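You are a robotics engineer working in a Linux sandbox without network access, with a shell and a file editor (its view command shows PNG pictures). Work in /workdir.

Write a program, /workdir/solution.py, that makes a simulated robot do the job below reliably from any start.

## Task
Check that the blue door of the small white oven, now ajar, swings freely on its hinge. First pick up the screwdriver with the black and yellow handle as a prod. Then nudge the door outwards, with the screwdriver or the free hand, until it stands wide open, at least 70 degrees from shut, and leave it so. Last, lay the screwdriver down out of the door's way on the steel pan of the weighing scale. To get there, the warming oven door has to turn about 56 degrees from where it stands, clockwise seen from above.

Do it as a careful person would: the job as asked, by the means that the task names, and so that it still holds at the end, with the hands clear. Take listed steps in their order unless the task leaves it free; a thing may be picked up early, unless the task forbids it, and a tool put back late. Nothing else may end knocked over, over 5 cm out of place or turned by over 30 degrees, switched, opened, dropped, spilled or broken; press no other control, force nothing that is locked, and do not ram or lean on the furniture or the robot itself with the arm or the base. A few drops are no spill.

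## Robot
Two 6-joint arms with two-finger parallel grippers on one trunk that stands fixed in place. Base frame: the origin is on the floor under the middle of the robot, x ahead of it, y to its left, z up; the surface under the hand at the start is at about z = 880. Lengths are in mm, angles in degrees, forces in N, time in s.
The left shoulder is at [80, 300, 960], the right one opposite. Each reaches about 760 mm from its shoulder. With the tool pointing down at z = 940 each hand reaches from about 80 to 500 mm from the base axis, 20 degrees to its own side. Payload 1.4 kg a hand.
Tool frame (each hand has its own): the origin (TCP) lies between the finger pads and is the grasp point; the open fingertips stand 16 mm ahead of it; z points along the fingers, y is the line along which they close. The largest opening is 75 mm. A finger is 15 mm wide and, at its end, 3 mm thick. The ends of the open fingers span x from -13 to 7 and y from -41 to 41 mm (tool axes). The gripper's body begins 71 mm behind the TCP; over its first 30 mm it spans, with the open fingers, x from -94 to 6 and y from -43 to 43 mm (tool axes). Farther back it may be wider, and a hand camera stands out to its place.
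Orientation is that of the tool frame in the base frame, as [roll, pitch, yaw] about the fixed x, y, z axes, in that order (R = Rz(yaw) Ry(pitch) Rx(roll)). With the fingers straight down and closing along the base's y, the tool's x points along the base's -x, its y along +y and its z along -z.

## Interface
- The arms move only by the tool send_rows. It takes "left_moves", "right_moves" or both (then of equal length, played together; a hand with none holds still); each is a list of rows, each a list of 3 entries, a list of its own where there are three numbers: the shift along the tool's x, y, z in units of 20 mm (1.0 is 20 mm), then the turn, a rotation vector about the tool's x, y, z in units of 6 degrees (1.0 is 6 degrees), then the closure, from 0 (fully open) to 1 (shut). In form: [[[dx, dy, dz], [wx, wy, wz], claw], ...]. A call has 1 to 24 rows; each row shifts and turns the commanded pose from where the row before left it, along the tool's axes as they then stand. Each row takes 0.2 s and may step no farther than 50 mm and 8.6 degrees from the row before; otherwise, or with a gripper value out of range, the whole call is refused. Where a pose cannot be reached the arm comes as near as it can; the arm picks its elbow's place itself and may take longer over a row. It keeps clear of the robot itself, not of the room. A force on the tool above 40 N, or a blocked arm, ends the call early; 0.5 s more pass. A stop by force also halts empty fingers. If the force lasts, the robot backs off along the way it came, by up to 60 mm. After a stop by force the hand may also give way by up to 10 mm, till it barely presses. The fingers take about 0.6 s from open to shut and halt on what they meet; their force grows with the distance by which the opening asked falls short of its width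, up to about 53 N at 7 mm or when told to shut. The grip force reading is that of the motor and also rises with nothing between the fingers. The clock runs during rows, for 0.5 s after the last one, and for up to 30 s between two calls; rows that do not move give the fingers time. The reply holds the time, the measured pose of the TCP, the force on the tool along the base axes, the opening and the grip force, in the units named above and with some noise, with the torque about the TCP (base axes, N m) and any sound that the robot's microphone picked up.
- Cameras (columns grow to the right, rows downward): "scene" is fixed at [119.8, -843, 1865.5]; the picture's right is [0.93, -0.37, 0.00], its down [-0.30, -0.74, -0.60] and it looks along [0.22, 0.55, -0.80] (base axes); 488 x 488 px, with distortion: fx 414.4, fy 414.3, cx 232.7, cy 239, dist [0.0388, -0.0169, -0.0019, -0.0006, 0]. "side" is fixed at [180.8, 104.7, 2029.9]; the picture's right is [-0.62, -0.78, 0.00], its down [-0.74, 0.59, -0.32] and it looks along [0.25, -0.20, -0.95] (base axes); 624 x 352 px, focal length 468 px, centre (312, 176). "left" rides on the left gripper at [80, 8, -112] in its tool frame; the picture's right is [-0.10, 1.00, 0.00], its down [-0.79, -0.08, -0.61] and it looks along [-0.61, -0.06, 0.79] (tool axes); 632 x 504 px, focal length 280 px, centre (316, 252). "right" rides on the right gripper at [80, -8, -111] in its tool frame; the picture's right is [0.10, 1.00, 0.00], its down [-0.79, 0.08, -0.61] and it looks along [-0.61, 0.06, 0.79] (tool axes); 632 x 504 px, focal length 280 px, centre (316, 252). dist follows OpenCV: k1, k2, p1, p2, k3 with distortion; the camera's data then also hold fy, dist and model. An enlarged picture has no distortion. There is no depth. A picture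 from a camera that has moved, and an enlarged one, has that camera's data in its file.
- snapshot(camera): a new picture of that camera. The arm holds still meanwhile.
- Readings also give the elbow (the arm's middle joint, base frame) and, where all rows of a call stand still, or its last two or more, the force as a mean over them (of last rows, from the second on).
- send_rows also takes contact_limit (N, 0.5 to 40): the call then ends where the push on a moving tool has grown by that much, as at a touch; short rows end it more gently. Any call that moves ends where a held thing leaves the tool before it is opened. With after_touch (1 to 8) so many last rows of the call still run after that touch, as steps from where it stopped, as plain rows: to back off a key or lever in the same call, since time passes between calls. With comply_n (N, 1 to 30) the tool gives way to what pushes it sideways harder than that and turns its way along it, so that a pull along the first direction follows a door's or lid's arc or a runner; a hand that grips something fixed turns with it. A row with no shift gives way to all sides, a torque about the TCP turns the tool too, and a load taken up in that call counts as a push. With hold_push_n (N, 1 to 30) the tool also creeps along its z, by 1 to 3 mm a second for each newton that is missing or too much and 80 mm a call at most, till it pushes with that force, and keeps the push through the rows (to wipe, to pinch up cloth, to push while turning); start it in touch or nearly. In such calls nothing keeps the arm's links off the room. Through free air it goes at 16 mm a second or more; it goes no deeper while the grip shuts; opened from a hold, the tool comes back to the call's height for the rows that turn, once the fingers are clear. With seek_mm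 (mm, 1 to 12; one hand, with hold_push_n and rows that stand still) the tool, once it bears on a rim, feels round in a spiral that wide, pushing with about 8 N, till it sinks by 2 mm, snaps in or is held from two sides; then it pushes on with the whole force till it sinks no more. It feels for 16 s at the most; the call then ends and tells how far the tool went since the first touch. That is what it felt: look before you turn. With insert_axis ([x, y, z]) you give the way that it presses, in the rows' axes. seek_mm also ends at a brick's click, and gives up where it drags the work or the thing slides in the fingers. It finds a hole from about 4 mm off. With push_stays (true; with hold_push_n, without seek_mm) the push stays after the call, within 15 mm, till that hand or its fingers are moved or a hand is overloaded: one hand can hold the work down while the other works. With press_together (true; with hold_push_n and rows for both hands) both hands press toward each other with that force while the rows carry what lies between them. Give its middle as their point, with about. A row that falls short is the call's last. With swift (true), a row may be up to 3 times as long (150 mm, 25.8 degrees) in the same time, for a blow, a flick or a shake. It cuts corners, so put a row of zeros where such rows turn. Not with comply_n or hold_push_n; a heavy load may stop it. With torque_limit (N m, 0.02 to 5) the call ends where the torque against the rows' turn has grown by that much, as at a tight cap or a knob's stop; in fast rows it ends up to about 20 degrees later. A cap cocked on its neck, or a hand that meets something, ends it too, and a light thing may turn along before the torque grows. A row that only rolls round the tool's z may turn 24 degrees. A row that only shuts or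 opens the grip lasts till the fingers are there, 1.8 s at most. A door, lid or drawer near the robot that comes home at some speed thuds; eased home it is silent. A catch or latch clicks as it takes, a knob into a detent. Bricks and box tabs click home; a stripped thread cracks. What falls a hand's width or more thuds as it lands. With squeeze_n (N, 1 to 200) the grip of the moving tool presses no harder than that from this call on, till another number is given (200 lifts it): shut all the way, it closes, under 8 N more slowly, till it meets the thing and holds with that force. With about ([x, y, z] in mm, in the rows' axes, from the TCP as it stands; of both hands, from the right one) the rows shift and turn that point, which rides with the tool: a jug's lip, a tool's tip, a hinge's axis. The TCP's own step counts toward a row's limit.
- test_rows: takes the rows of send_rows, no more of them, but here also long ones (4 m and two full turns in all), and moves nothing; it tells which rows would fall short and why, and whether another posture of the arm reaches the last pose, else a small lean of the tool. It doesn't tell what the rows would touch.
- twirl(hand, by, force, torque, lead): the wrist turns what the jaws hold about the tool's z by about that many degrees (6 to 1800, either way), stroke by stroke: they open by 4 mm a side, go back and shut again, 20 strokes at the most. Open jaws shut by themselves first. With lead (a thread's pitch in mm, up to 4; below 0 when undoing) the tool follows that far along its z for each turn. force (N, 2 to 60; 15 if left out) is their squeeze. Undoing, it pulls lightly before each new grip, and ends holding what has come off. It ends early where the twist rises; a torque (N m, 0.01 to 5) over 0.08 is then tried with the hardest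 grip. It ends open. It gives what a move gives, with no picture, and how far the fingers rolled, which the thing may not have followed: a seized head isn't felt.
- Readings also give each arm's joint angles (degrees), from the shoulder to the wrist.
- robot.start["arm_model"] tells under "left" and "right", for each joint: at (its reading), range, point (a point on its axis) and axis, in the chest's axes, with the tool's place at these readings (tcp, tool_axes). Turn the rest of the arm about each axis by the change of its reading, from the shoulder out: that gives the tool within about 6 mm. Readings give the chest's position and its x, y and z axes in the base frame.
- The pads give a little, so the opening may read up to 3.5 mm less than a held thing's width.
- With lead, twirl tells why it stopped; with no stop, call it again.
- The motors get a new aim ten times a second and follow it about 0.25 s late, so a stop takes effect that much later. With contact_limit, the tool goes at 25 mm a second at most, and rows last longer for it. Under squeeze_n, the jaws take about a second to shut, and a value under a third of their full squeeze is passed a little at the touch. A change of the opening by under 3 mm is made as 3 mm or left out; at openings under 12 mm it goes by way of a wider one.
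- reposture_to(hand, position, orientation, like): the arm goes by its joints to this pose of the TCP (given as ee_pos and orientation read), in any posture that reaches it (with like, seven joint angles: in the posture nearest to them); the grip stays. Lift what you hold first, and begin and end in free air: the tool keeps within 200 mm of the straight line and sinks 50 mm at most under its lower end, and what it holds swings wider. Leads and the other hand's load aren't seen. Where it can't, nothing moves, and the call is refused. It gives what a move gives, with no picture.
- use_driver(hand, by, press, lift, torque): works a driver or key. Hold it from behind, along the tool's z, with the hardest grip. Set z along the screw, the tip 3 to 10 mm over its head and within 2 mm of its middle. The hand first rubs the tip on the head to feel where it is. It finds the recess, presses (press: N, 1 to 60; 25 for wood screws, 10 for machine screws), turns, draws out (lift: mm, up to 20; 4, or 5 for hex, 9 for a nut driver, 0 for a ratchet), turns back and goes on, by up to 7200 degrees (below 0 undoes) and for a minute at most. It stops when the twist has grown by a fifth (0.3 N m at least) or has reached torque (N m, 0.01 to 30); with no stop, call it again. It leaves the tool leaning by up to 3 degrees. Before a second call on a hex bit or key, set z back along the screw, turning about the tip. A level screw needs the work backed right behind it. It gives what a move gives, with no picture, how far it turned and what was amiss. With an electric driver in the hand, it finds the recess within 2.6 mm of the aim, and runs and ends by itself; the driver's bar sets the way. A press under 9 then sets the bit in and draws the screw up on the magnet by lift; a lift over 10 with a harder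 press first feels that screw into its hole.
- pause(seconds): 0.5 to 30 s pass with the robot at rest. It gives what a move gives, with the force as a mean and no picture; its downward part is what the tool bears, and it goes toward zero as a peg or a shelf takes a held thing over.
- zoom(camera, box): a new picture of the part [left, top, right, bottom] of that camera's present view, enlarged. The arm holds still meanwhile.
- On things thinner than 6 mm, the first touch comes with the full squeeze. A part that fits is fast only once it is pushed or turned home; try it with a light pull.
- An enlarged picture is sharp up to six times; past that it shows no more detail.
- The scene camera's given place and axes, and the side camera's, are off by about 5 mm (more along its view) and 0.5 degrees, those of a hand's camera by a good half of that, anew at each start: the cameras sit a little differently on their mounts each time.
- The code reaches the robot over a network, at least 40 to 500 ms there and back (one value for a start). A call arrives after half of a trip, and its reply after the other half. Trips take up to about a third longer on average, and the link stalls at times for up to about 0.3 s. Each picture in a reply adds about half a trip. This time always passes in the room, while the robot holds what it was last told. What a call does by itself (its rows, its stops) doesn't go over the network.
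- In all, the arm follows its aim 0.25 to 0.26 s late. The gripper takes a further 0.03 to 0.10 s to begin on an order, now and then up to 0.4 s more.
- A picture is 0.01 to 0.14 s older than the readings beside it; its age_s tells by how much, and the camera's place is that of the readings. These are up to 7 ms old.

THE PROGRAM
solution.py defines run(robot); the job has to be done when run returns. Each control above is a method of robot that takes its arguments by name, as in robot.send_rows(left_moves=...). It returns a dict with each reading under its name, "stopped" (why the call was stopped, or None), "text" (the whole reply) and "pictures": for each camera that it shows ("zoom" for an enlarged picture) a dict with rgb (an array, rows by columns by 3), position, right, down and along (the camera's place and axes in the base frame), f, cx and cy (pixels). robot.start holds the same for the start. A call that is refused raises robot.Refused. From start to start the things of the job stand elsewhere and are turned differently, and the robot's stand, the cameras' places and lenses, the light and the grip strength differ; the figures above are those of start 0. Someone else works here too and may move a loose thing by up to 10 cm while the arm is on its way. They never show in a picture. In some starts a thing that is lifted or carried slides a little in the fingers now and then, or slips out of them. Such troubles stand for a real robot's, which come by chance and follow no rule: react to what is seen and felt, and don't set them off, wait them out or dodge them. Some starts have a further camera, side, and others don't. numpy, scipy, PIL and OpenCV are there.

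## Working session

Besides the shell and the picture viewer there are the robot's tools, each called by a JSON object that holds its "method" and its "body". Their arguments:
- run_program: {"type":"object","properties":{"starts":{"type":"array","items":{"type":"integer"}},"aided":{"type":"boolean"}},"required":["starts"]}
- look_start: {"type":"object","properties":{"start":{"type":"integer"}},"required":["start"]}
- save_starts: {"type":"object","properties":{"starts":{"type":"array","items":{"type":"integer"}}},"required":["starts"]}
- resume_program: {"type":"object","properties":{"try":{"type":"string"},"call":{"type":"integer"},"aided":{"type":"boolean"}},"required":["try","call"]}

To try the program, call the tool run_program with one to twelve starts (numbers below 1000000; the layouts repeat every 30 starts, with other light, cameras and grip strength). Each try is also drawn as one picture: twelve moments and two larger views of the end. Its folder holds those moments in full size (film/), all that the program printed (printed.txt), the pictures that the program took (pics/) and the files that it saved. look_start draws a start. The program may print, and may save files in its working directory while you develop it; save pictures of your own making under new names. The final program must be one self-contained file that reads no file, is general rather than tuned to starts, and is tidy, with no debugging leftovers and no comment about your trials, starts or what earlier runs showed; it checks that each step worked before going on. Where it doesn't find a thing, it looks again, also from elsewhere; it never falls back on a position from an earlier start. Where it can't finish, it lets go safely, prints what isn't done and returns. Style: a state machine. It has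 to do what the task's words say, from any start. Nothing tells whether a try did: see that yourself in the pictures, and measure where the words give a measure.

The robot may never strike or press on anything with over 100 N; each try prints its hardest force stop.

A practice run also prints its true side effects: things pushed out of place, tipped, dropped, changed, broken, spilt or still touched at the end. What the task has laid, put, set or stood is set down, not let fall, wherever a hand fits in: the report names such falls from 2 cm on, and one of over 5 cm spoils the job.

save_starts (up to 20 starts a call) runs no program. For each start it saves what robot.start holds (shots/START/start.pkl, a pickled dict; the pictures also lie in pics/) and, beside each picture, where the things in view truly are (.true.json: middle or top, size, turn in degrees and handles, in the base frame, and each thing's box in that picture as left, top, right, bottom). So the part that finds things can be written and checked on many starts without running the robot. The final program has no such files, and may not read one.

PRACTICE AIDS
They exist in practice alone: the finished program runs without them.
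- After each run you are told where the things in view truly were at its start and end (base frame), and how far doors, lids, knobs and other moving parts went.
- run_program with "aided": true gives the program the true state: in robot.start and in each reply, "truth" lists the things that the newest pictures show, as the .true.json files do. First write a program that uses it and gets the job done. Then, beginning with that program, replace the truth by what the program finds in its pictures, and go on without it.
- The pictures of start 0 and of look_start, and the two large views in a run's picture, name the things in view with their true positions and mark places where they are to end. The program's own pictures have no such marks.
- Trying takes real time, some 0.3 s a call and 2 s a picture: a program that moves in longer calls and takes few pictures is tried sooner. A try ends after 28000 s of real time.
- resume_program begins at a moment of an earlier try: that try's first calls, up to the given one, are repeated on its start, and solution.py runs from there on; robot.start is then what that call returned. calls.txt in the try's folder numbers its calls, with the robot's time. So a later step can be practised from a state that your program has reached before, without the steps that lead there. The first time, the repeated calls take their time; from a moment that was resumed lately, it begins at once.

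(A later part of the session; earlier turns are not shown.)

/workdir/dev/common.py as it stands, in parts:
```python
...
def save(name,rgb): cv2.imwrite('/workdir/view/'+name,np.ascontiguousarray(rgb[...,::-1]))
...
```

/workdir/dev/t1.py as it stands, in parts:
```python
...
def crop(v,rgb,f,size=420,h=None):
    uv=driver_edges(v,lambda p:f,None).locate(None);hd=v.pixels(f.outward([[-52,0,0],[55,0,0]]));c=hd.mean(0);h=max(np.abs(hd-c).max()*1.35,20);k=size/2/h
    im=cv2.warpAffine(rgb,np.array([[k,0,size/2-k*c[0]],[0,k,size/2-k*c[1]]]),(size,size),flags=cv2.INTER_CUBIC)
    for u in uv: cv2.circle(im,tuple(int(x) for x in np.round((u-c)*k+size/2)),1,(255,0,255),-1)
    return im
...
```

{"method": "run_program", "body": {"starts": [1082,1083,1084,1085,1086,1087,1088,1089,1090,1091]}}

```text
start 1082: the program ran to its end; ended at 78 s after 42 calls; force stops 0; side effects: none; picture: runs/043_start1082/film.png
truly, at the start (base frame, mm): flat screwdriver middle [541.0, -312.0, 895.0], turned -27.0 degrees; warming oven door middle [753.0, -141.0, 1037.0], turned to 30.0 degrees (shut 0.0, open 100.0); parts scale pan top [325.0, -608.0, 930.0], turned 135.0 degrees; scale power key middle [156.0, -523.0, 914.0], slid to -0.0 (shut 0.0, open 2.0); scale tare key middle [120.0, -559.0, 914.0], slid to -0.0 (shut 0.0, open 2.0); parts scale middle [301.0, -583.0, 905.0], turned 135.0 degrees; skirted relay middle [71.0, -679.0, 903.0], turned 135.0 degrees; relay tester middle [131.0, -838.0, 911.0], turned 135.0 degrees; middle checking bench drawer middle [119.0, -826.0, 757.0], slid to 0.0 (shut 0.0, open 465.0); red reject bin middle [506.0, -817.0, 942.0], turned 135.0 degrees; warming oven dial middle [622.0, -361.0, 985.0], turned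 to 0.0 degrees (shut 0.0, open 135.0)
truly, at the end (base frame, mm): flat screwdriver middle [361.0, -592.0, 945.0], turned -13.0 degrees; warming oven door middle [792.0, 17.0, 1037.0], turned to 87.0 degrees (shut 0.0, open 100.0); parts scale pan top [325.0, -608.0, 930.0], turned 135.0 degrees
truly, parts that move: warming oven door turns from 0 (shut) to 100 (open) degrees: 30 at the start, 30 to 87 on the way, 87 at the end; scale power key slides from 0 (shut) to 2 (open) mm: -0 at the start, -0 to -0 on the way, -0 at the end; scale tare key slides from 0 (shut) to 2 (open) mm: -0 at the start, -0 to -0 on the way, -0 at the end; middle checking bench drawer slides from 0 (shut) to 465 (open) mm: 0 at the start, 0 to 0 on the way, 0 at the end; warming oven dial turns from 0 (shut) to 135 (open) degrees: 0 at the start, 0 to 0 on the way, 0 at the end; left checking bench drawer slides from 0 (shut) to 465 (open) mm: 0 at the start, 0 to 0 on the way, 0 at the end; relay test key slides from 0 (shut) to 2 (open) mm: -0 at the start, -0 to -0 on the way, -0 at the end
State: survey
State: assess
State: choose
State: reach
State: aim
State: grasp
State: lift
State: check_grip
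State: line_up
State: push
State: check_door
State: check_grip
State: lay
State: withdraw
State: survey
State: assess
State: report
Done: the door stands 87 degrees from shut
Done: the screwdriver lies on the pan

start 1083: the program ran to its end; ended at 81 s after 41 calls; force stops 0; side effects: none; picture: runs/043_start1083/film.png
truly, at the start (base frame, mm): flat screwdriver middle [473.0, -320.0, 895.0], turned -59.0 degrees; warming oven door middle [753.0, -141.0, 1037.0], turned to 30.0 degrees (shut 0.0, open 100.0); parts scale pan top [400.0, -682.0, 930.0], turned 135.0 degrees; scale power key middle [230.0, -598.0, 914.0], slid to -0.0 (shut 0.0, open 2.0); scale tare key middle [194.0, -633.0, 914.0], slid to -0.0 (shut 0.0, open 2.0); skirted relay middle [71.0, -679.0, 903.0], turned 135.0 degrees; parts scale middle [375.0, -658.0, 905.0], turned 135.0 degrees; skirted relay middle [21.0, -728.0, 903.0], turned 135.0 degrees; relay test key middle [88.0, -795.0, 930.0], slid to -0.0 (shut 0.0, open 2.0); relay tester middle [131.0, -838.0, 911.0], turned 135.0 degrees; warming oven dial middle [622.0, -361.0, 985.0], turned to 0.0 degrees (shut 0.0, open 135.0)
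truly, at the end (base frame, mm): flat screwdriver middle [416.0, -666.0, 945.0], turned 18.0 degrees; warming oven door middle [792.0, 17.0, 1037.0], turned to 87.0 degrees (shut 0.0, open 100.0); parts scale pan top [400.0, -682.0, 930.0], turned 135.0 degrees
truly, parts that move: warming oven door turns from 0 (shut) to 100 (open) degrees: 30 at the start, 30 to 87 on the way, 87 at the end; scale power key slides from 0 (shut) to 2 (open) mm: -0 at the start, -0 to -0 on the way, -0 at the end; scale tare key slides from 0 (shut) to 2 (open) mm: -0 at the start, -0 to -0 on the way, -0 at the end; relay test key slides from 0 (shut) to 2 (open) mm: -0 at the start, -0 to -0 on the way, -0 at the end; warming oven dial turns from 0 (shut) to 135 (open) degrees: 0 at the start, 0 to 0 on the way, 0 at the end; left checking bench drawer slides from 0 (shut) to 465 (open) mm: 0 at the start, 0 to 0 on the way, 0 at the end
State: survey
State: assess
State: choose
State: reach
State: aim
State: grasp
State: lift
State: check_grip
State: line_up
State: push
State: check_door
State: check_grip
State: lay
State: withdraw
State: survey
State: assess
State: report
Done: the door stands 87 degrees from shut
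Done: the screwdriver lies on the pan

start 1084: the program ran to its end; ended at 78 s after 38 calls; force stops 0; side effects: none; picture: runs/043_start1084/film.png
truly, at the start (base frame, mm): flat screwdriver middle [457.0, -451.0, 895.0], turned -43.0 degrees; warming oven door middle [718.0, -176.0, 1037.0], turned to 30.0 degrees (shut 0.0, open 100.0); parts scale pan top [313.0, -666.0, 930.0], turned 135.0 degrees; scale power key middle [143.0, -581.0, 914.0], slid to -0.0 (shut 0.0, open 2.0); scale tare key middle [107.0, -617.0, 914.0], slid to -0.0 (shut 0.0, open 2.0); parts scale middle [288.0, -641.0, 905.0], turned 135.0 degrees; skirted relay middle [35.0, -714.0, 903.0], turned 135.0 degrees; skirted relay middle [-14.0, -764.0, 903.0], turned 135.0 degrees; relay tester middle [95.0, -873.0, 911.0], turned 135.0 degrees; skirted relay middle [-64.0, -813.0, 903.0], turned 135.0 degrees; warming oven dial middle [587.0, -396.0, 985.0], turned to 0.0 degrees (shut 0.0, open 135.0)
truly, at the end (base frame, mm): flat screwdriver middle [320.0, -692.0, 945.0], turned -79.0 degrees; warming oven door middle [755.0, -20.0, 1037.0], turned to 86.4 degrees (shut 0.0, open 100.0); parts scale pan top [313.0, -666.0, 930.0], turned 135.0 degrees
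truly, parts that move: warming oven door turns from 0 (shut) to 100 (open) degrees: 30 at the start, 30 to 86.4 on the way, 86.4 at the end; scale power key slides from 0 (shut) to 2 (open) mm: -0 at the start, -0 to -0 on the way, -0 at the end; scale tare key slides from 0 (shut) to 2 (open) mm: -0 at the start, -0 to -0 on the way, -0 at the end; warming oven dial turns from 0 (shut) to 135 (open) degrees: 0 at the start, 0 to 0 on the way, 0 at the end; left checking bench drawer slides from 0 (shut) to 465 (open) mm: 0 at the start, 0 to 0 on the way, 0 at the end; middle checking bench drawer slides from 0 (shut) to 465 (open) mm: 0 at the start, 0 to 0 on the way, 0 at the end; relay test key slides from 0 (shut) to 2 (open) mm: -0 at the start, -0 to -0 on the way, -0 at the end
State: survey
State: assess
State: choose
State: reach
State: aim
State: grasp
State: lift
State: check_grip
State: line_up
State: push
State: check_door
State: check_grip
State: lay
State: withdraw
State: survey
State: assess
State: report
Done: the door stands 86 degrees from shut
Done: the screwdriver lies on the pan

start 1085: the program ran to its end; ended at 153 s after 76 calls; force stops 0; side effects: none; picture: runs/043_start1085/film.png
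truly, at the start (base frame, mm): flat screwdriver middle [609.0, 98.0, 895.0], turned -104.0 degrees; warming oven door middle [632.0, 333.0, 1037.0], turned to 30.0 degrees (shut 0.0, open 100.0); parts scale pan top [735.0, -261.0, 930.0], turned -180.0 degrees; scale tare key middle [555.0, -371.0, 914.0], slid to -0.0 (shut 0.0, open 2.0); skirted relay middle [530.0, -530.0, 903.0], turned -180.0 degrees; parts scale middle [700.0, -261.0, 905.0], turned -180.0 degrees; skirted relay middle [530.0, -600.0, 903.0], turned -180.0 degrees; left checking bench drawer middle [668.0, 72.0, 757.0], slid to 0.0 (shut 0.0, open 465.0); warming oven dial middle [695.0, 85.0, 985.0], turned to 0.0 degrees (shut 0.0, open 135.0); skirted relay middle [530.0, -670.0, 903.0], turned -180.0 degrees; relay tester middle [685.0, -600.0, 911.0], turned 180.0 degrees; middle checking bench drawer middle [668.0, -600.0, 757.0], slid to 0.0 (shut 0.0, open 465.0)
truly, at the end (base frame, mm): flat screwdriver middle [726.0, -261.0, 945.0], turned 51.0 degrees; warming oven door middle [548.0, 472.0, 1037.0], turned to 87.1 degrees (shut 0.0, open 100.0); parts scale pan top [735.0, -261.0, 930.0], turned -180.0 degrees; skirted relay middle [530.0, -530.0, 903.0], turned -180.0 degrees; skirted relay middle [530.0, -600.0, 903.0], turned -180.0 degrees; skirted relay middle [530.0, -670.0, 903.0], turned -180.0 degrees; scale tare key middle [555.0, -371.0, 914.0], slid to -0.0 (shut 0.0, open 2.0); relay test key middle [625.0, -600.0, 930.0], slid to -0.0 (shut 0.0, open 2.0); tool battery pack middle [540.0, -780.0, 924.0], turned -180.0 degrees
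truly, parts that move: warming oven door turns from 0 (shut) to 100 (open) degrees: 30 at the start, 30 to 87.1 on the way, 87.1 at the end; scale tare key slides from 0 (shut) to 2 (open) mm: -0 at the start, -0 to -0 on the way, -0 at the end; left checking bench drawer slides from 0 (shut) to 465 (open) mm: 0 at the start, 0 to 0 on the way, 0 at the end; warming oven dial turns from 0 (shut) to 135 (open) degrees: 0 at the start, 0 to 0 on the way, 0 at the end; middle checking bench drawer slides from 0 (shut) to 465 (open) mm: 0 at the start, 0 to 0 on the way, 0 at the end; relay test key slides from 0 (shut) to 2 (open) mm: -0 at the start, -0 to -0 on the way, -0 at the end
State: survey
State: assess
State: choose
State: reach
State: aim
State: choose
State: reach
State: aim
State: grasp
State: lift
State: check_grip
State: relay
State: withdraw
State: survey
State: assess
State: choose
State: reach
State: aim
State: grasp
State: lift
State: check_grip
State: line_up
State: push
State: check_door
State: check_grip
State: lay
State: withdraw
State: survey
State: assess
State: report
Done: the door stands 87 degrees from shut
Done: the screwdriver lies on the pan

start 1086: the program ran to its end; ended at 80 s after 40 calls; force stops 0; side effects: none; picture: runs/043_start1086/film.png
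truly, at the start (base frame, mm): flat screwdriver middle [436.0, -413.0, 895.0], turned -167.0 degrees; warming oven door middle [753.0, -212.0, 1037.0], turned to 30.0 degrees (shut 0.0, open 100.0); parts scale pan top [308.0, -661.0, 930.0], turned 135.0 degrees; scale power key middle [138.0, -576.0, 914.0], slid to -0.0 (shut 0.0, open 2.0); scale tare key middle [103.0, -612.0, 914.0], slid to -0.0 (shut 0.0, open 2.0); parts scale middle [283.0, -636.0, 905.0], turned 135.0 degrees; skirted relay middle [71.0, -750.0, 903.0], turned 135.0 degrees; skirted relay middle [21.0, -799.0, 903.0], turned 135.0 degrees; relay test key middle [88.0, -866.0, 930.0], slid to -0.0 (shut 0.0, open 2.0); relay tester middle [131.0, -909.0, 911.0], turned 135.0 degrees; middle checking bench drawer middle [119.0, -896.0, 757.0], slid to 0.0 (shut 0.0, open 465.0)
truly, at the end (base frame, mm): flat screwdriver middle [301.0, -627.0, 945.0], turned 107.0 degrees; warming oven door middle [789.0, -56.0, 1037.0], turned to 85.9 degrees (shut 0.0, open 100.0); parts scale pan top [308.0, -661.0, 930.0], turned 135.0 degrees
truly, parts that move: warming oven door turns from 0 (shut) to 100 (open) degrees: 30 at the start, 30 to 85.9 on the way, 85.9 at the end; scale power key slides from 0 (shut) to 2 (open) mm: -0 at the start, -0 to -0 on the way, -0 at the end; scale tare key slides from 0 (shut) to 2 (open) mm: -0 at the start, -0 to -0 on the way, -0 at the end; relay test key slides from 0 (shut) to 2 (open) mm: -0 at the start, -0 to -0 on the way, -0 at the end; middle checking bench drawer slides from 0 (shut) to 465 (open) mm: 0 at the start, 0 to 0 on the way, 0 at the end; warming oven dial turns from 0 (shut) to 135 (open) degrees: 0 at the start, 0 to 0 on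 the way, 0 at the end; left checking bench drawer slides from 0 (shut) to 465 (open) mm: 0 at the start, 0 to 0 on the way, 0 at the end
State: survey
State: assess
State: choose
State: reach
State: aim
State: grasp
State: lift
State: check_grip
State: line_up
State: push
State: check_door
State: check_grip
State: lay
State: withdraw
State: survey
State: assess
State: report
Done: the door stands 86 degrees from shut
Done: the screwdriver lies on the pan

start 1087: the program ran to its end; ended at 80 s after 41 calls; force stops 0; side effects: none; picture: runs/043_start1087/film.png
truly, at the start (base frame, mm): flat screwdriver middle [470.0, -354.0, 895.0], turned 44.0 degrees; warming oven door middle [753.0, -141.0, 1037.0], turned to 30.0 degrees (shut 0.0, open 100.0); parts scale pan top [410.0, -693.0, 930.0], turned 135.0 degrees; scale power key middle [240.0, -608.0, 914.0], slid to -0.0 (shut 0.0, open 2.0); scale tare key middle [205.0, -643.0, 914.0], slid to -0.0 (shut 0.0, open 2.0); skirted relay middle [71.0, -679.0, 903.0], turned 135.0 degrees; parts scale middle [385.0, -668.0, 905.0], turned 135.0 degrees; skirted relay middle [21.0, -728.0, 903.0], turned 135.0 degrees; relay tester middle [131.0, -838.0, 911.0], turned 135.0 degrees; skirted relay middle [-28.0, -778.0, 903.0], turned 135.0 degrees
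truly, at the end (base frame, mm): flat screwdriver middle [421.0, -680.0, 945.0], turned 12.0 degrees; warming oven door middle [792.0, 17.0, 1037.0], turned to 87.0 degrees (shut 0.0, open 100.0); parts scale pan top [410.0, -693.0, 930.0], turned 135.0 degrees
truly, parts that move: warming oven door turns from 0 (shut) to 100 (open) degrees: 30 at the start, 30 to 87 on the way, 87 at the end; scale power key slides from 0 (shut) to 2 (open) mm: -0 at the start, -0 to -0 on the way, -0 at the end; scale tare key slides from 0 (shut) to 2 (open) mm: -0 at the start, -0 to -0 on the way, -0 at the end; warming oven dial turns from 0 (shut) to 135 (open) degrees: 0 at the start, 0 to 0 on the way, 0 at the end; left checking bench drawer slides from 0 (shut) to 465 (open) mm: 0 at the start, 0 to 0 on the way, 0 at the end; middle checking bench drawer slides from 0 (shut) to 465 (open) mm: 0 at the start, 0 to 0 on the way, 0 at the end
State: survey
State: assess
State: choose
State: reach
State: aim
State: grasp
State: lift
State: check_grip
State: line_up
State: push
State: check_door
State: check_grip
State: lay
State: withdraw
State: survey
State: assess
State: report
Done: the door stands 87 degrees from shut
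Done: the screwdriver lies on the pan

start 1088: the program ran to its end; ended at 131 s after 60 calls; force stops 0; side effects: none; picture: runs/043_start1088/film.png
truly, at the start (base frame, mm): flat screwdriver middle [374.0, -473.0, 895.0], turned -47.0 degrees; warming oven door middle [683.0, -212.0, 1037.0], turned to 30.0 degrees (shut 0.0, open 100.0); parts scale pan top [232.0, -656.0, 930.0], turned 135.0 degrees; scale power key middle [62.0, -571.0, 914.0], slid to -0.0 (shut 0.0, open 2.0); parts scale middle [207.0, -631.0, 905.0], turned 135.0 degrees; scale tare key middle [27.0, -607.0, 914.0], slid to -0.0 (shut 0.0, open 2.0); skirted relay middle [0.0, -750.0, 903.0], turned 135.0 degrees; skirted relay middle [-49.0, -799.0, 903.0], turned 135.0 degrees; relay tester middle [60.0, -909.0, 911.0], turned 135.0 degrees; warming oven dial middle [552.0, -432.0, 985.0], turned to 0.0 degrees (shut 0.0, open 135.0); skirted relay middle [-99.0, -849.0, 903.0], turned 135.0 degrees; red reject bin middle [412.0, -865.0, 942.0], turned 135.0 degrees; middle checking bench drawer middle [48.0, -896.0, 757.0], slid to 0.0 (shut 0.0, open 465.0); left checking bench drawer middle [523.0, -421.0, 757.0], slid to 0.0 (shut 0.0, open 465.0)
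truly, at the end (base frame, mm): flat screwdriver middle [245.0, -651.0, 937.0], turned -2.0 degrees; warming oven door middle [720.0, -55.0, 1037.0], turned to 86.5 degrees (shut 0.0, open 100.0); parts scale pan top [232.0, -656.0, 930.0], turned 135.0 degrees
truly, parts that move: warming oven door turns from 0 (shut) to 100 (open) degrees: 30 at the start, 30 to 86.5 on the way, 86.5 at the end; scale power key slides from 0 (shut) to 2 (open) mm: -0 at the start, -0 to -0 on the way, -0 at the end; scale tare key slides from 0 (shut) to 2 (open) mm: -0 at the start, -0 to -0 on the way, -0 at the end; warming oven dial turns from 0 (shut) to 135 (open) degrees: 0 at the start, 0 to 0 on the way, 0 at the end; middle checking bench drawer slides from 0 (shut) to 465 (open) mm: 0 at the start, 0 to 0 on the way, 0 at the end; left checking bench drawer slides from 0 (shut) to 465 (open) mm: 0 at the start, 0 to 0 on the way, 0 at the end; relay test key slides from 0 (shut) to 2 (open) mm: -0 at the start, -0 to -0 on the way, -0 at the end
State: survey
State: assess
State: choose
State: reach
State: aim
State: grasp
State: lift
State: check_grip
State: line_up
Setback: stopped in row 7 (right hand): the held thing left the tool; the commanded pose is now the measured one
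State: recover
State: withdraw
State: survey
State: assess
State: choose
State: reach
State: aim
State: grasp
State: lift
State: check_grip
State: line_up
State: push
State: check_door
State: check_grip
State: lay
State: withdraw
State: survey
State: assess
State: report
Done: the door stands 87 degrees from shut
Done: the screwdriver lies on the pan

start 1089: the program ran to its end; ended at 77 s after 45 calls; force stops 0; side effects: none; picture: runs/043_start1089/film.png
truly, at the start (base frame, mm): flat screwdriver middle [578.0, -363.0, 895.0], turned 24.0 degrees; warming oven door middle [753.0, -141.0, 1037.0], turned to 30.0 degrees (shut 0.0, open 100.0); parts scale pan top [405.0, -634.0, 930.0], turned 135.0 degrees; scale power key middle [235.0, -549.0, 914.0], slid to -0.0 (shut 0.0, open 2.0); scale tare key middle [200.0, -585.0, 914.0], slid to -0.0 (shut 0.0, open 2.0); skirted relay middle [71.0, -679.0, 903.0], turned 135.0 degrees; parts scale middle [380.0, -610.0, 905.0], turned 135.0 degrees; relay tester middle [131.0, -838.0, 911.0], turned 135.0 degrees
truly, at the end (base frame, mm): flat screwdriver middle [427.0, -640.0, 945.0], turned -18.0 degrees; warming oven door middle [787.0, 11.0, 1037.0], turned to 84.4 degrees (shut 0.0, open 100.0); parts scale pan top [405.0, -634.0, 930.0], turned 135.0 degrees
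truly, parts that move: warming oven door turns from 0 (shut) to 100 (open) degrees: 30 at the start, 30 to 84.4 on the way, 84.4 at the end; scale power key slides from 0 (shut) to 2 (open) mm: -0 at the start, -0 to -0 on the way, -0 at the end; scale tare key slides from 0 (shut) to 2 (open) mm: -0 at the start, -0 to -0 on the way, -0 at the end; warming oven dial turns from 0 (shut) to 135 (open) degrees: 0 at the start, 0 to 0 on the way, 0 at the end; left checking bench drawer slides from 0 (shut) to 465 (open) mm: 0 at the start, 0 to 0 on the way, 0 at the end; middle checking bench drawer slides from 0 (shut) to 465 (open) mm: 0 at the start, 0 to 0 on the way, 0 at the end
State: survey
State: assess
State: choose
State: reach
State: aim
State: choose
State: reach
State: aim
State: grasp
State: lift
State: check_grip
State: line_up
State: push
State: check_door
State: check_grip
State: lay
State: withdraw
State: survey
State: assess
State: report
Done: the door stands 84 degrees from shut
Done: the screwdriver lies on the pan

start 1090: the program ran to its end; ended at 74 s after 39 calls; force stops 0; side effects: none; picture: runs/043_start1090/film.png
truly, at the start (base frame, mm): flat screwdriver middle [446.0, -385.0, 895.0], turned 109.0 degrees; warming oven door middle [718.0, -176.0, 1037.0], turned to 30.0 degrees (shut 0.0, open 100.0); parts scale pan top [304.0, -658.0, 930.0], turned 135.0 degrees; scale power key middle [134.0, -573.0, 914.0], slid to -0.0 (shut 0.0, open 2.0); scale tare key middle [99.0, -608.0, 914.0], slid to -0.0 (shut 0.0, open 2.0); parts scale middle [279.0, -633.0, 905.0], turned 135.0 degrees; skirted relay middle [35.0, -714.0, 903.0], turned 135.0 degrees; skirted relay middle [-14.0, -764.0, 903.0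], turned 135.0 degrees; relay tester middle [95.0, -873.0, 911.0], turned 135.0 degrees; skirted relay middle [-64.0, -813.0, 903.0], turned 135.0 degrees; warming oven dial middle [587.0, -396.0, 985.0], turned to 0.0 degrees (shut 0.0, open 135.0)
truly, at the end (base frame, mm): flat screwdriver middle [316.0, -629.0, 945.0], turned 15.0 degrees; warming oven door middle [754.0, -21.0, 1037.0], turned to 85.7 degrees (shut 0.0, open 100.0); parts scale pan top [304.0, -658.0, 930.0], turned 135.0 degrees
truly, parts that move: warming oven door turns from 0 (shut) to 100 (open) degrees: 30 at the start, 30 to 85.7 on the way, 85.7 at the end; scale power key slides from 0 (shut) to 2 (open) mm: -0 at the start, -0 to -0 on the way, -0 at the end; scale tare key slides from 0 (shut) to 2 (open) mm: -0 at the start, -0 to -0 on the way, -0 at the end; warming oven dial turns from 0 (shut) to 135 (open) degrees: 0 at the start, 0 to 0 on the way, 0 at the end; left checking bench drawer slides from 0 (shut) to 465 (open) mm: 0 at the start, 0 to 0 on the way, 0 at the end
State: survey
State: assess
State: choose
State: reach
State: aim
State: grasp
State: lift
State: check_grip
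State: line_up
State: push
State: check_door
State: check_grip
State: lay
State: withdraw
State: survey
State: assess
State: report
Done: the door stands 86 degrees from shut
Done: the screwdriver lies on the pan

start 1091: the program ran to its end; ended at 83 s after 45 calls; force stops 0; side effects: none; picture: runs/043_start1091/film.png
truly, at the start (base frame, mm): flat screwdriver middle [513.0, -324.0, 895.0], turned -111.0 degrees; warming oven door middle [753.0, -141.0, 1037.0], turned to 30.0 degrees (shut 0.0, open 100.0); parts scale pan top [360.0, -643.0, 930.0], turned 135.0 degrees; scale power key middle [190.0, -558.0, 914.0], slid to -0.0 (shut 0.0, open 2.0); scale tare key middle [155.0, -593.0, 914.0], slid to -0.0 (shut 0.0, open 2.0); parts scale middle [335.0, -618.0, 905.0], turned 135.0 degrees; skirted relay middle [21.0, -728.0, 903.0], turned 135.0 degrees; relay tester middle [131.0, -838.0, 911.0], turned 135.0 degrees; skirted relay middle [-28.0, -778.0, 903.0], turned 135.0 degrees; middle checking bench drawer middle [119.0, -826.0, 757.0], slid to 0.0 (shut 0.0, open 465.0); warming oven dial middle [622.0, -361.0, 985.0], turned to 0.0 degrees (shut 0.0, open 135.0)
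truly, at the end (base frame, mm): flat screwdriver middle [344.0, -585.0, 945.0], turned 90.0 degrees; warming oven door middle [796.0, 21.0, 1037.0], turned to 88.9 degrees (shut 0.0, open 100.0); parts scale pan top [360.0, -643.0, 930.0], turned 135.0 degrees
truly, parts that move: warming oven door turns from 0 (shut) to 100 (open) degrees: 30 at the start, 30 to 88.9 on the way, 88.9 at the end; scale power key slides from 0 (shut) to 2 (open) mm: -0 at the start, -0 to -0 on the way, -0 at the end; scale tare key slides from 0 (shut) to 2 (open) mm: -0 at the start, -0 to -0 on the way, -0 at the end; middle checking bench drawer slides from 0 (shut) to 465 (open) mm: 0 at the start, 0 to 0 on the way, 0 at the end; warming oven dial turns from 0 (shut) to 135 (open) degrees: 0 at the start, 0 to 0 on the way, 0 at the end; left checking bench drawer slides from 0 (shut) to 465 (open) mm: 0 at the start, 0 to 0 on the way, 0 at the end; relay test key slides from 0 (shut) to 2 (open) mm: -0 at the start, -0 to -0 on the way, -0 at the end
State: survey
State: assess
State: choose
State: reach
State: aim
State: grasp
State: lift
State: check_grip
State: line_up
State: push
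State: check_door
State: check_grip
State: lay
State: withdraw
State: survey
State: assess
State: report
Done: the door stands 89 degrees from shut
Done: the screwdriver lies on the pan
```

```bash
cd /workdir; ls runs/042_start1074/film runs/041_start1066/pics | head -60; cmp solution.py dev/solution_final_v4.py && echo same
python3 - <<'E'
from PIL import Image
import glob
ims=[]
for r in ("042_start1074","043_start1088"):
    im=Image.open(f"/workdir/runs/{r}/film.png"); 
    ims.append(im.crop((120,600,520,1000)).resize((700,700),Image.LANCZOS))
o=Image.new("RGB",(1400,700))
for i,im in enumerate(ims): o.paste(im,(700*i,0))
o.save("/workdir/view/end_1074_1088.png")
E
```

```text
runs/041_start1066/pics:
000_left.json
000_left.png
000_right.json
000_right.png
000_scene.json
000_scene.png
000_side.json
000_side.png
001_scene.json
001_scene.png
002_side.json
002_side.png
008_right.json
008_right.png
011_right.json
011_right.png
019_scene.json
019_scene.png
020_side.json
020_side.png
027_right.json
027_right.png
030_right.json
030_right.png
036_right.json
036_right.png
040_right.json
040_right.png
053_scene.json
053_scene.png
054_side.json
054_side.png
059_right.json
059_right.png
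062_right.json
062_right.png
068_right.json
068_right.png
076_right.json
076_right.png
082_scene.json
082_scene.png
083_side.json
083_side.png
084_right.json
084_right.png
089_scene.json
089_scene.png
090_side.json
090_side.png
091_right.json
091_right.png
103_scene.json
103_scene.png
104_side.json
104_side.png

runs/042_start1074/film:
00_0s.png
same
```

View /workdir/runs/041_start1066/film.png

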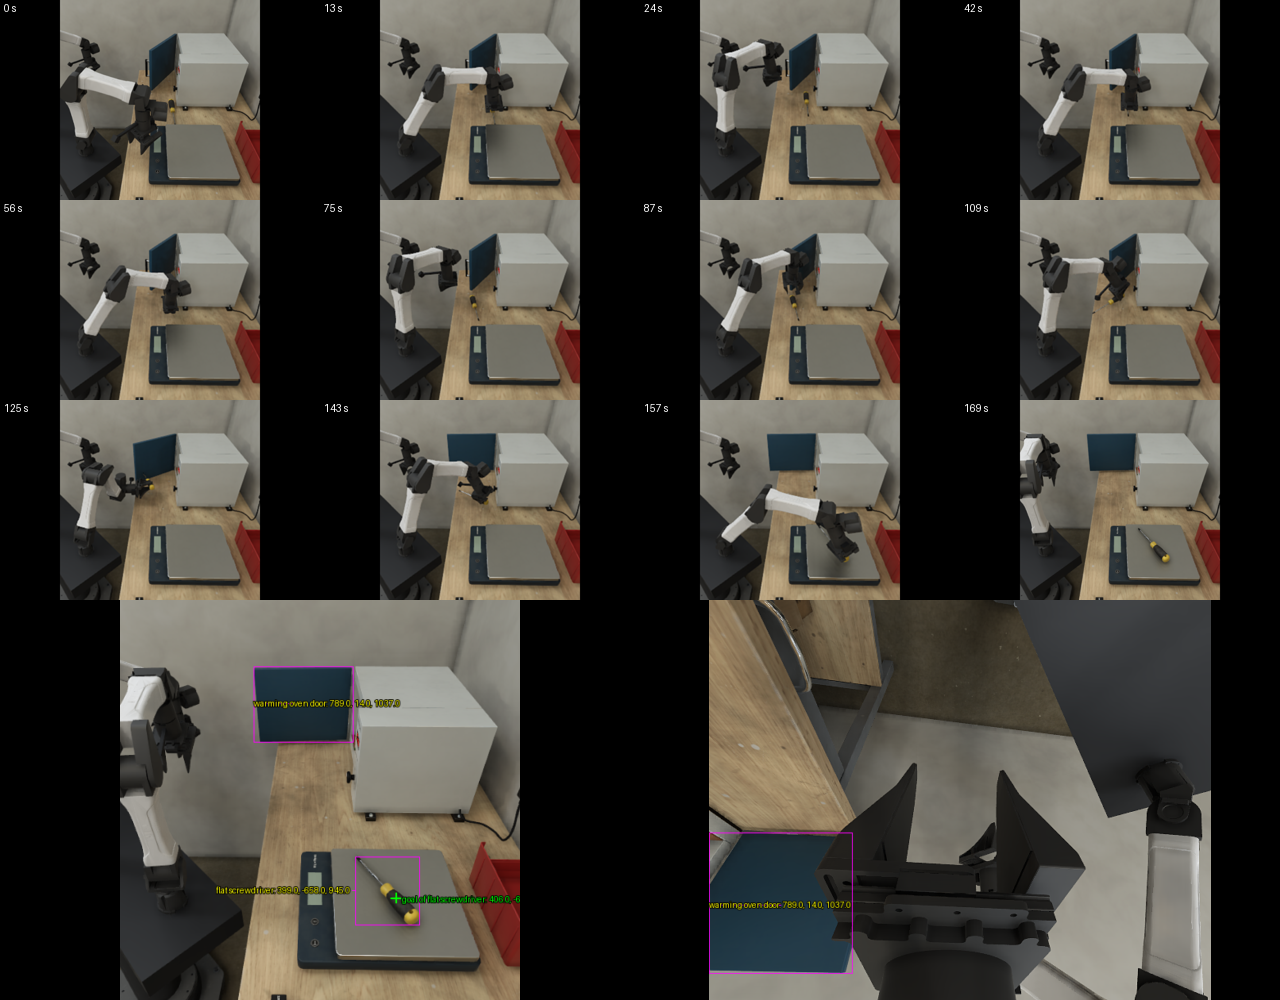

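View /workdir/view/end_1074_1088.png

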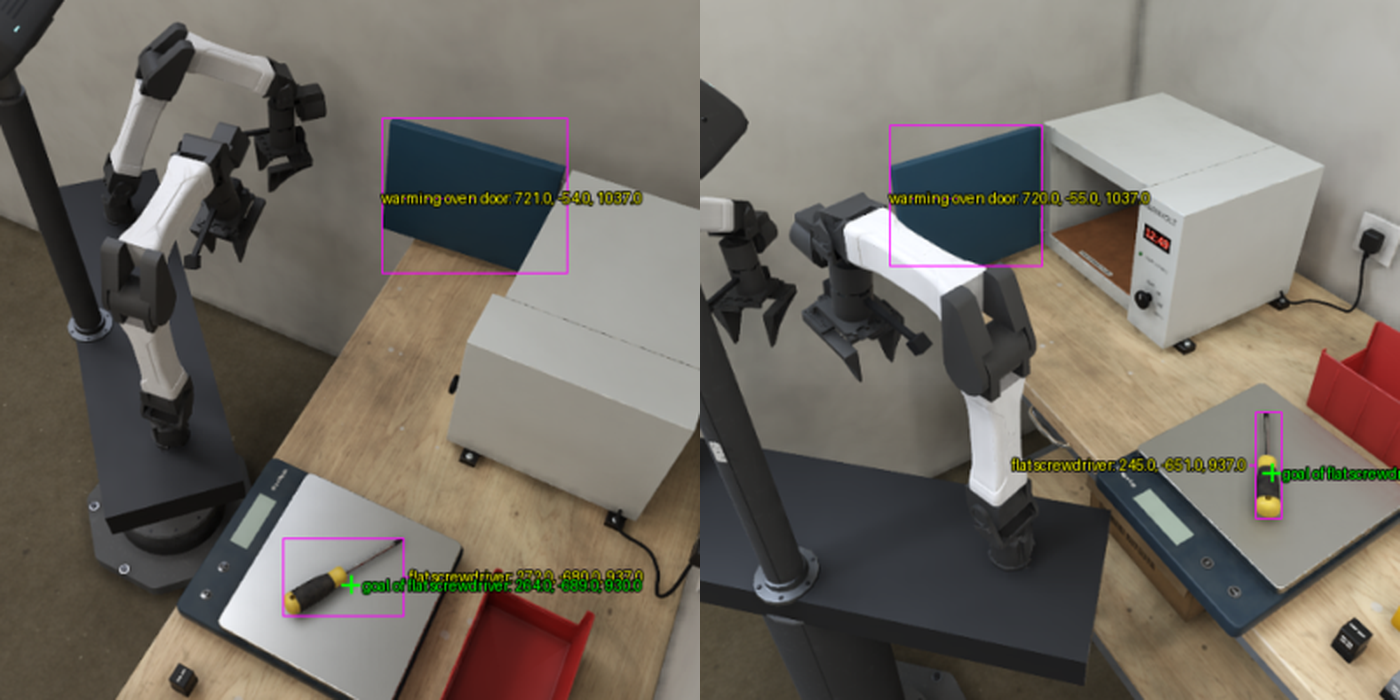

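View /workdir/runs/043_start1085/film.png

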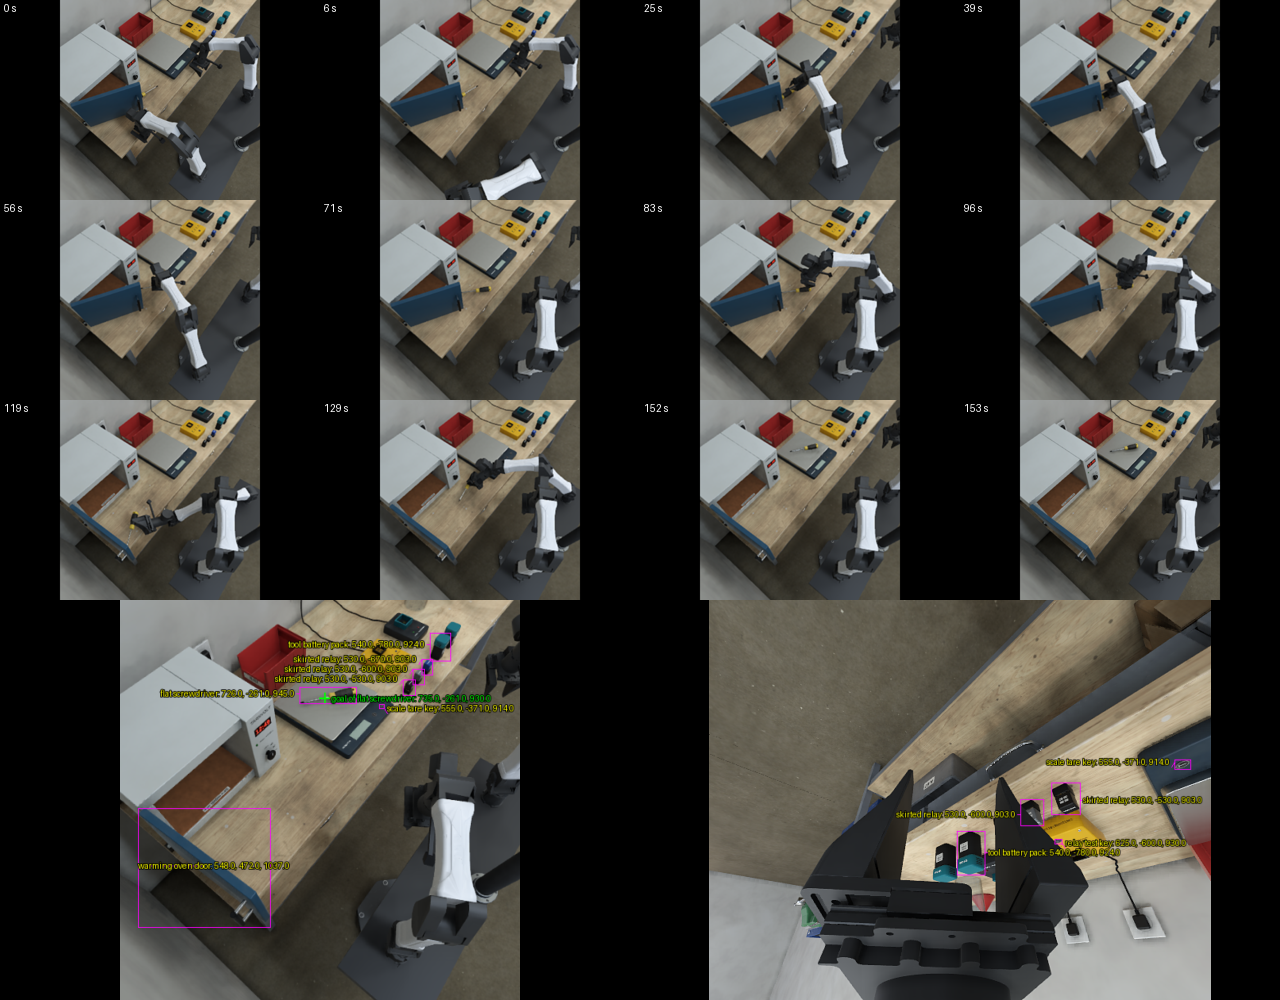

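```bash
cd /workdir; cmp solution.py dev/solution_final_v4.py && echo "solution.py = tested file"; for d in runs/04[123]_start10[6-9]*; do n=$(grep -c "left the tool\|has left the hand" $d/printed.txt); r=$(grep -c "State: regrip" $d/printed.txt); s=$(grep -c "^Setback" $d/printed.txt); k=$(grep -c "^Done" $d/printed.txt); echo "$d slips=$n regrips=$r setbacks=$s done=$k"; done | awk '{t++; if ($5=="done=2") ok++; if ($2!="slips=0"||$3!="regrips=0"||$4!="setbacks=0") print} END {print t" tries, "ok" reported both parts done"}'; grep -n "open(\|import \|pickle" solution.py
```

```text
solution.py = tested file
runs/041_start1065 slips=2 regrips=0 setbacks=2 done=2
runs/041_start1066 slips=0 regrips=0 setbacks=1 done=2
runs/041_start1068 slips=0 regrips=1 setbacks=0 done=2
runs/041_start1071 slips=1 regrips=1 setbacks=1 done=2
runs/042_start1074 slips=1 regrips=2 setbacks=1 done=2
runs/042_start1076 slips=2 regrips=0 setbacks=2 done=2
runs/042_start1080 slips=1 regrips=0 setbacks=1 done=2
runs/043_start1088 slips=1 regrips=0 setbacks=1 done=2
30 tries, 30 reported both parts done
7:from collections import namedtuple
9:import cv2
10:import numpy as np
11:from scipy.linalg import block_diag
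12:from scipy.spatial.transform import Rotation
1161:def in_the_open(room, arm, with_prod):
1421:        return in_the_open(Room(self.oven, self.angle, self.scale, []), self.finisher(), self.door_needs_push())
1426:    def door_is_open(self):
1430:        return not self.door_is_open() and self.pushes < MOST_PUSHES
1744:        print("Done:" if self.door_is_open() else "Not done:", door)
```

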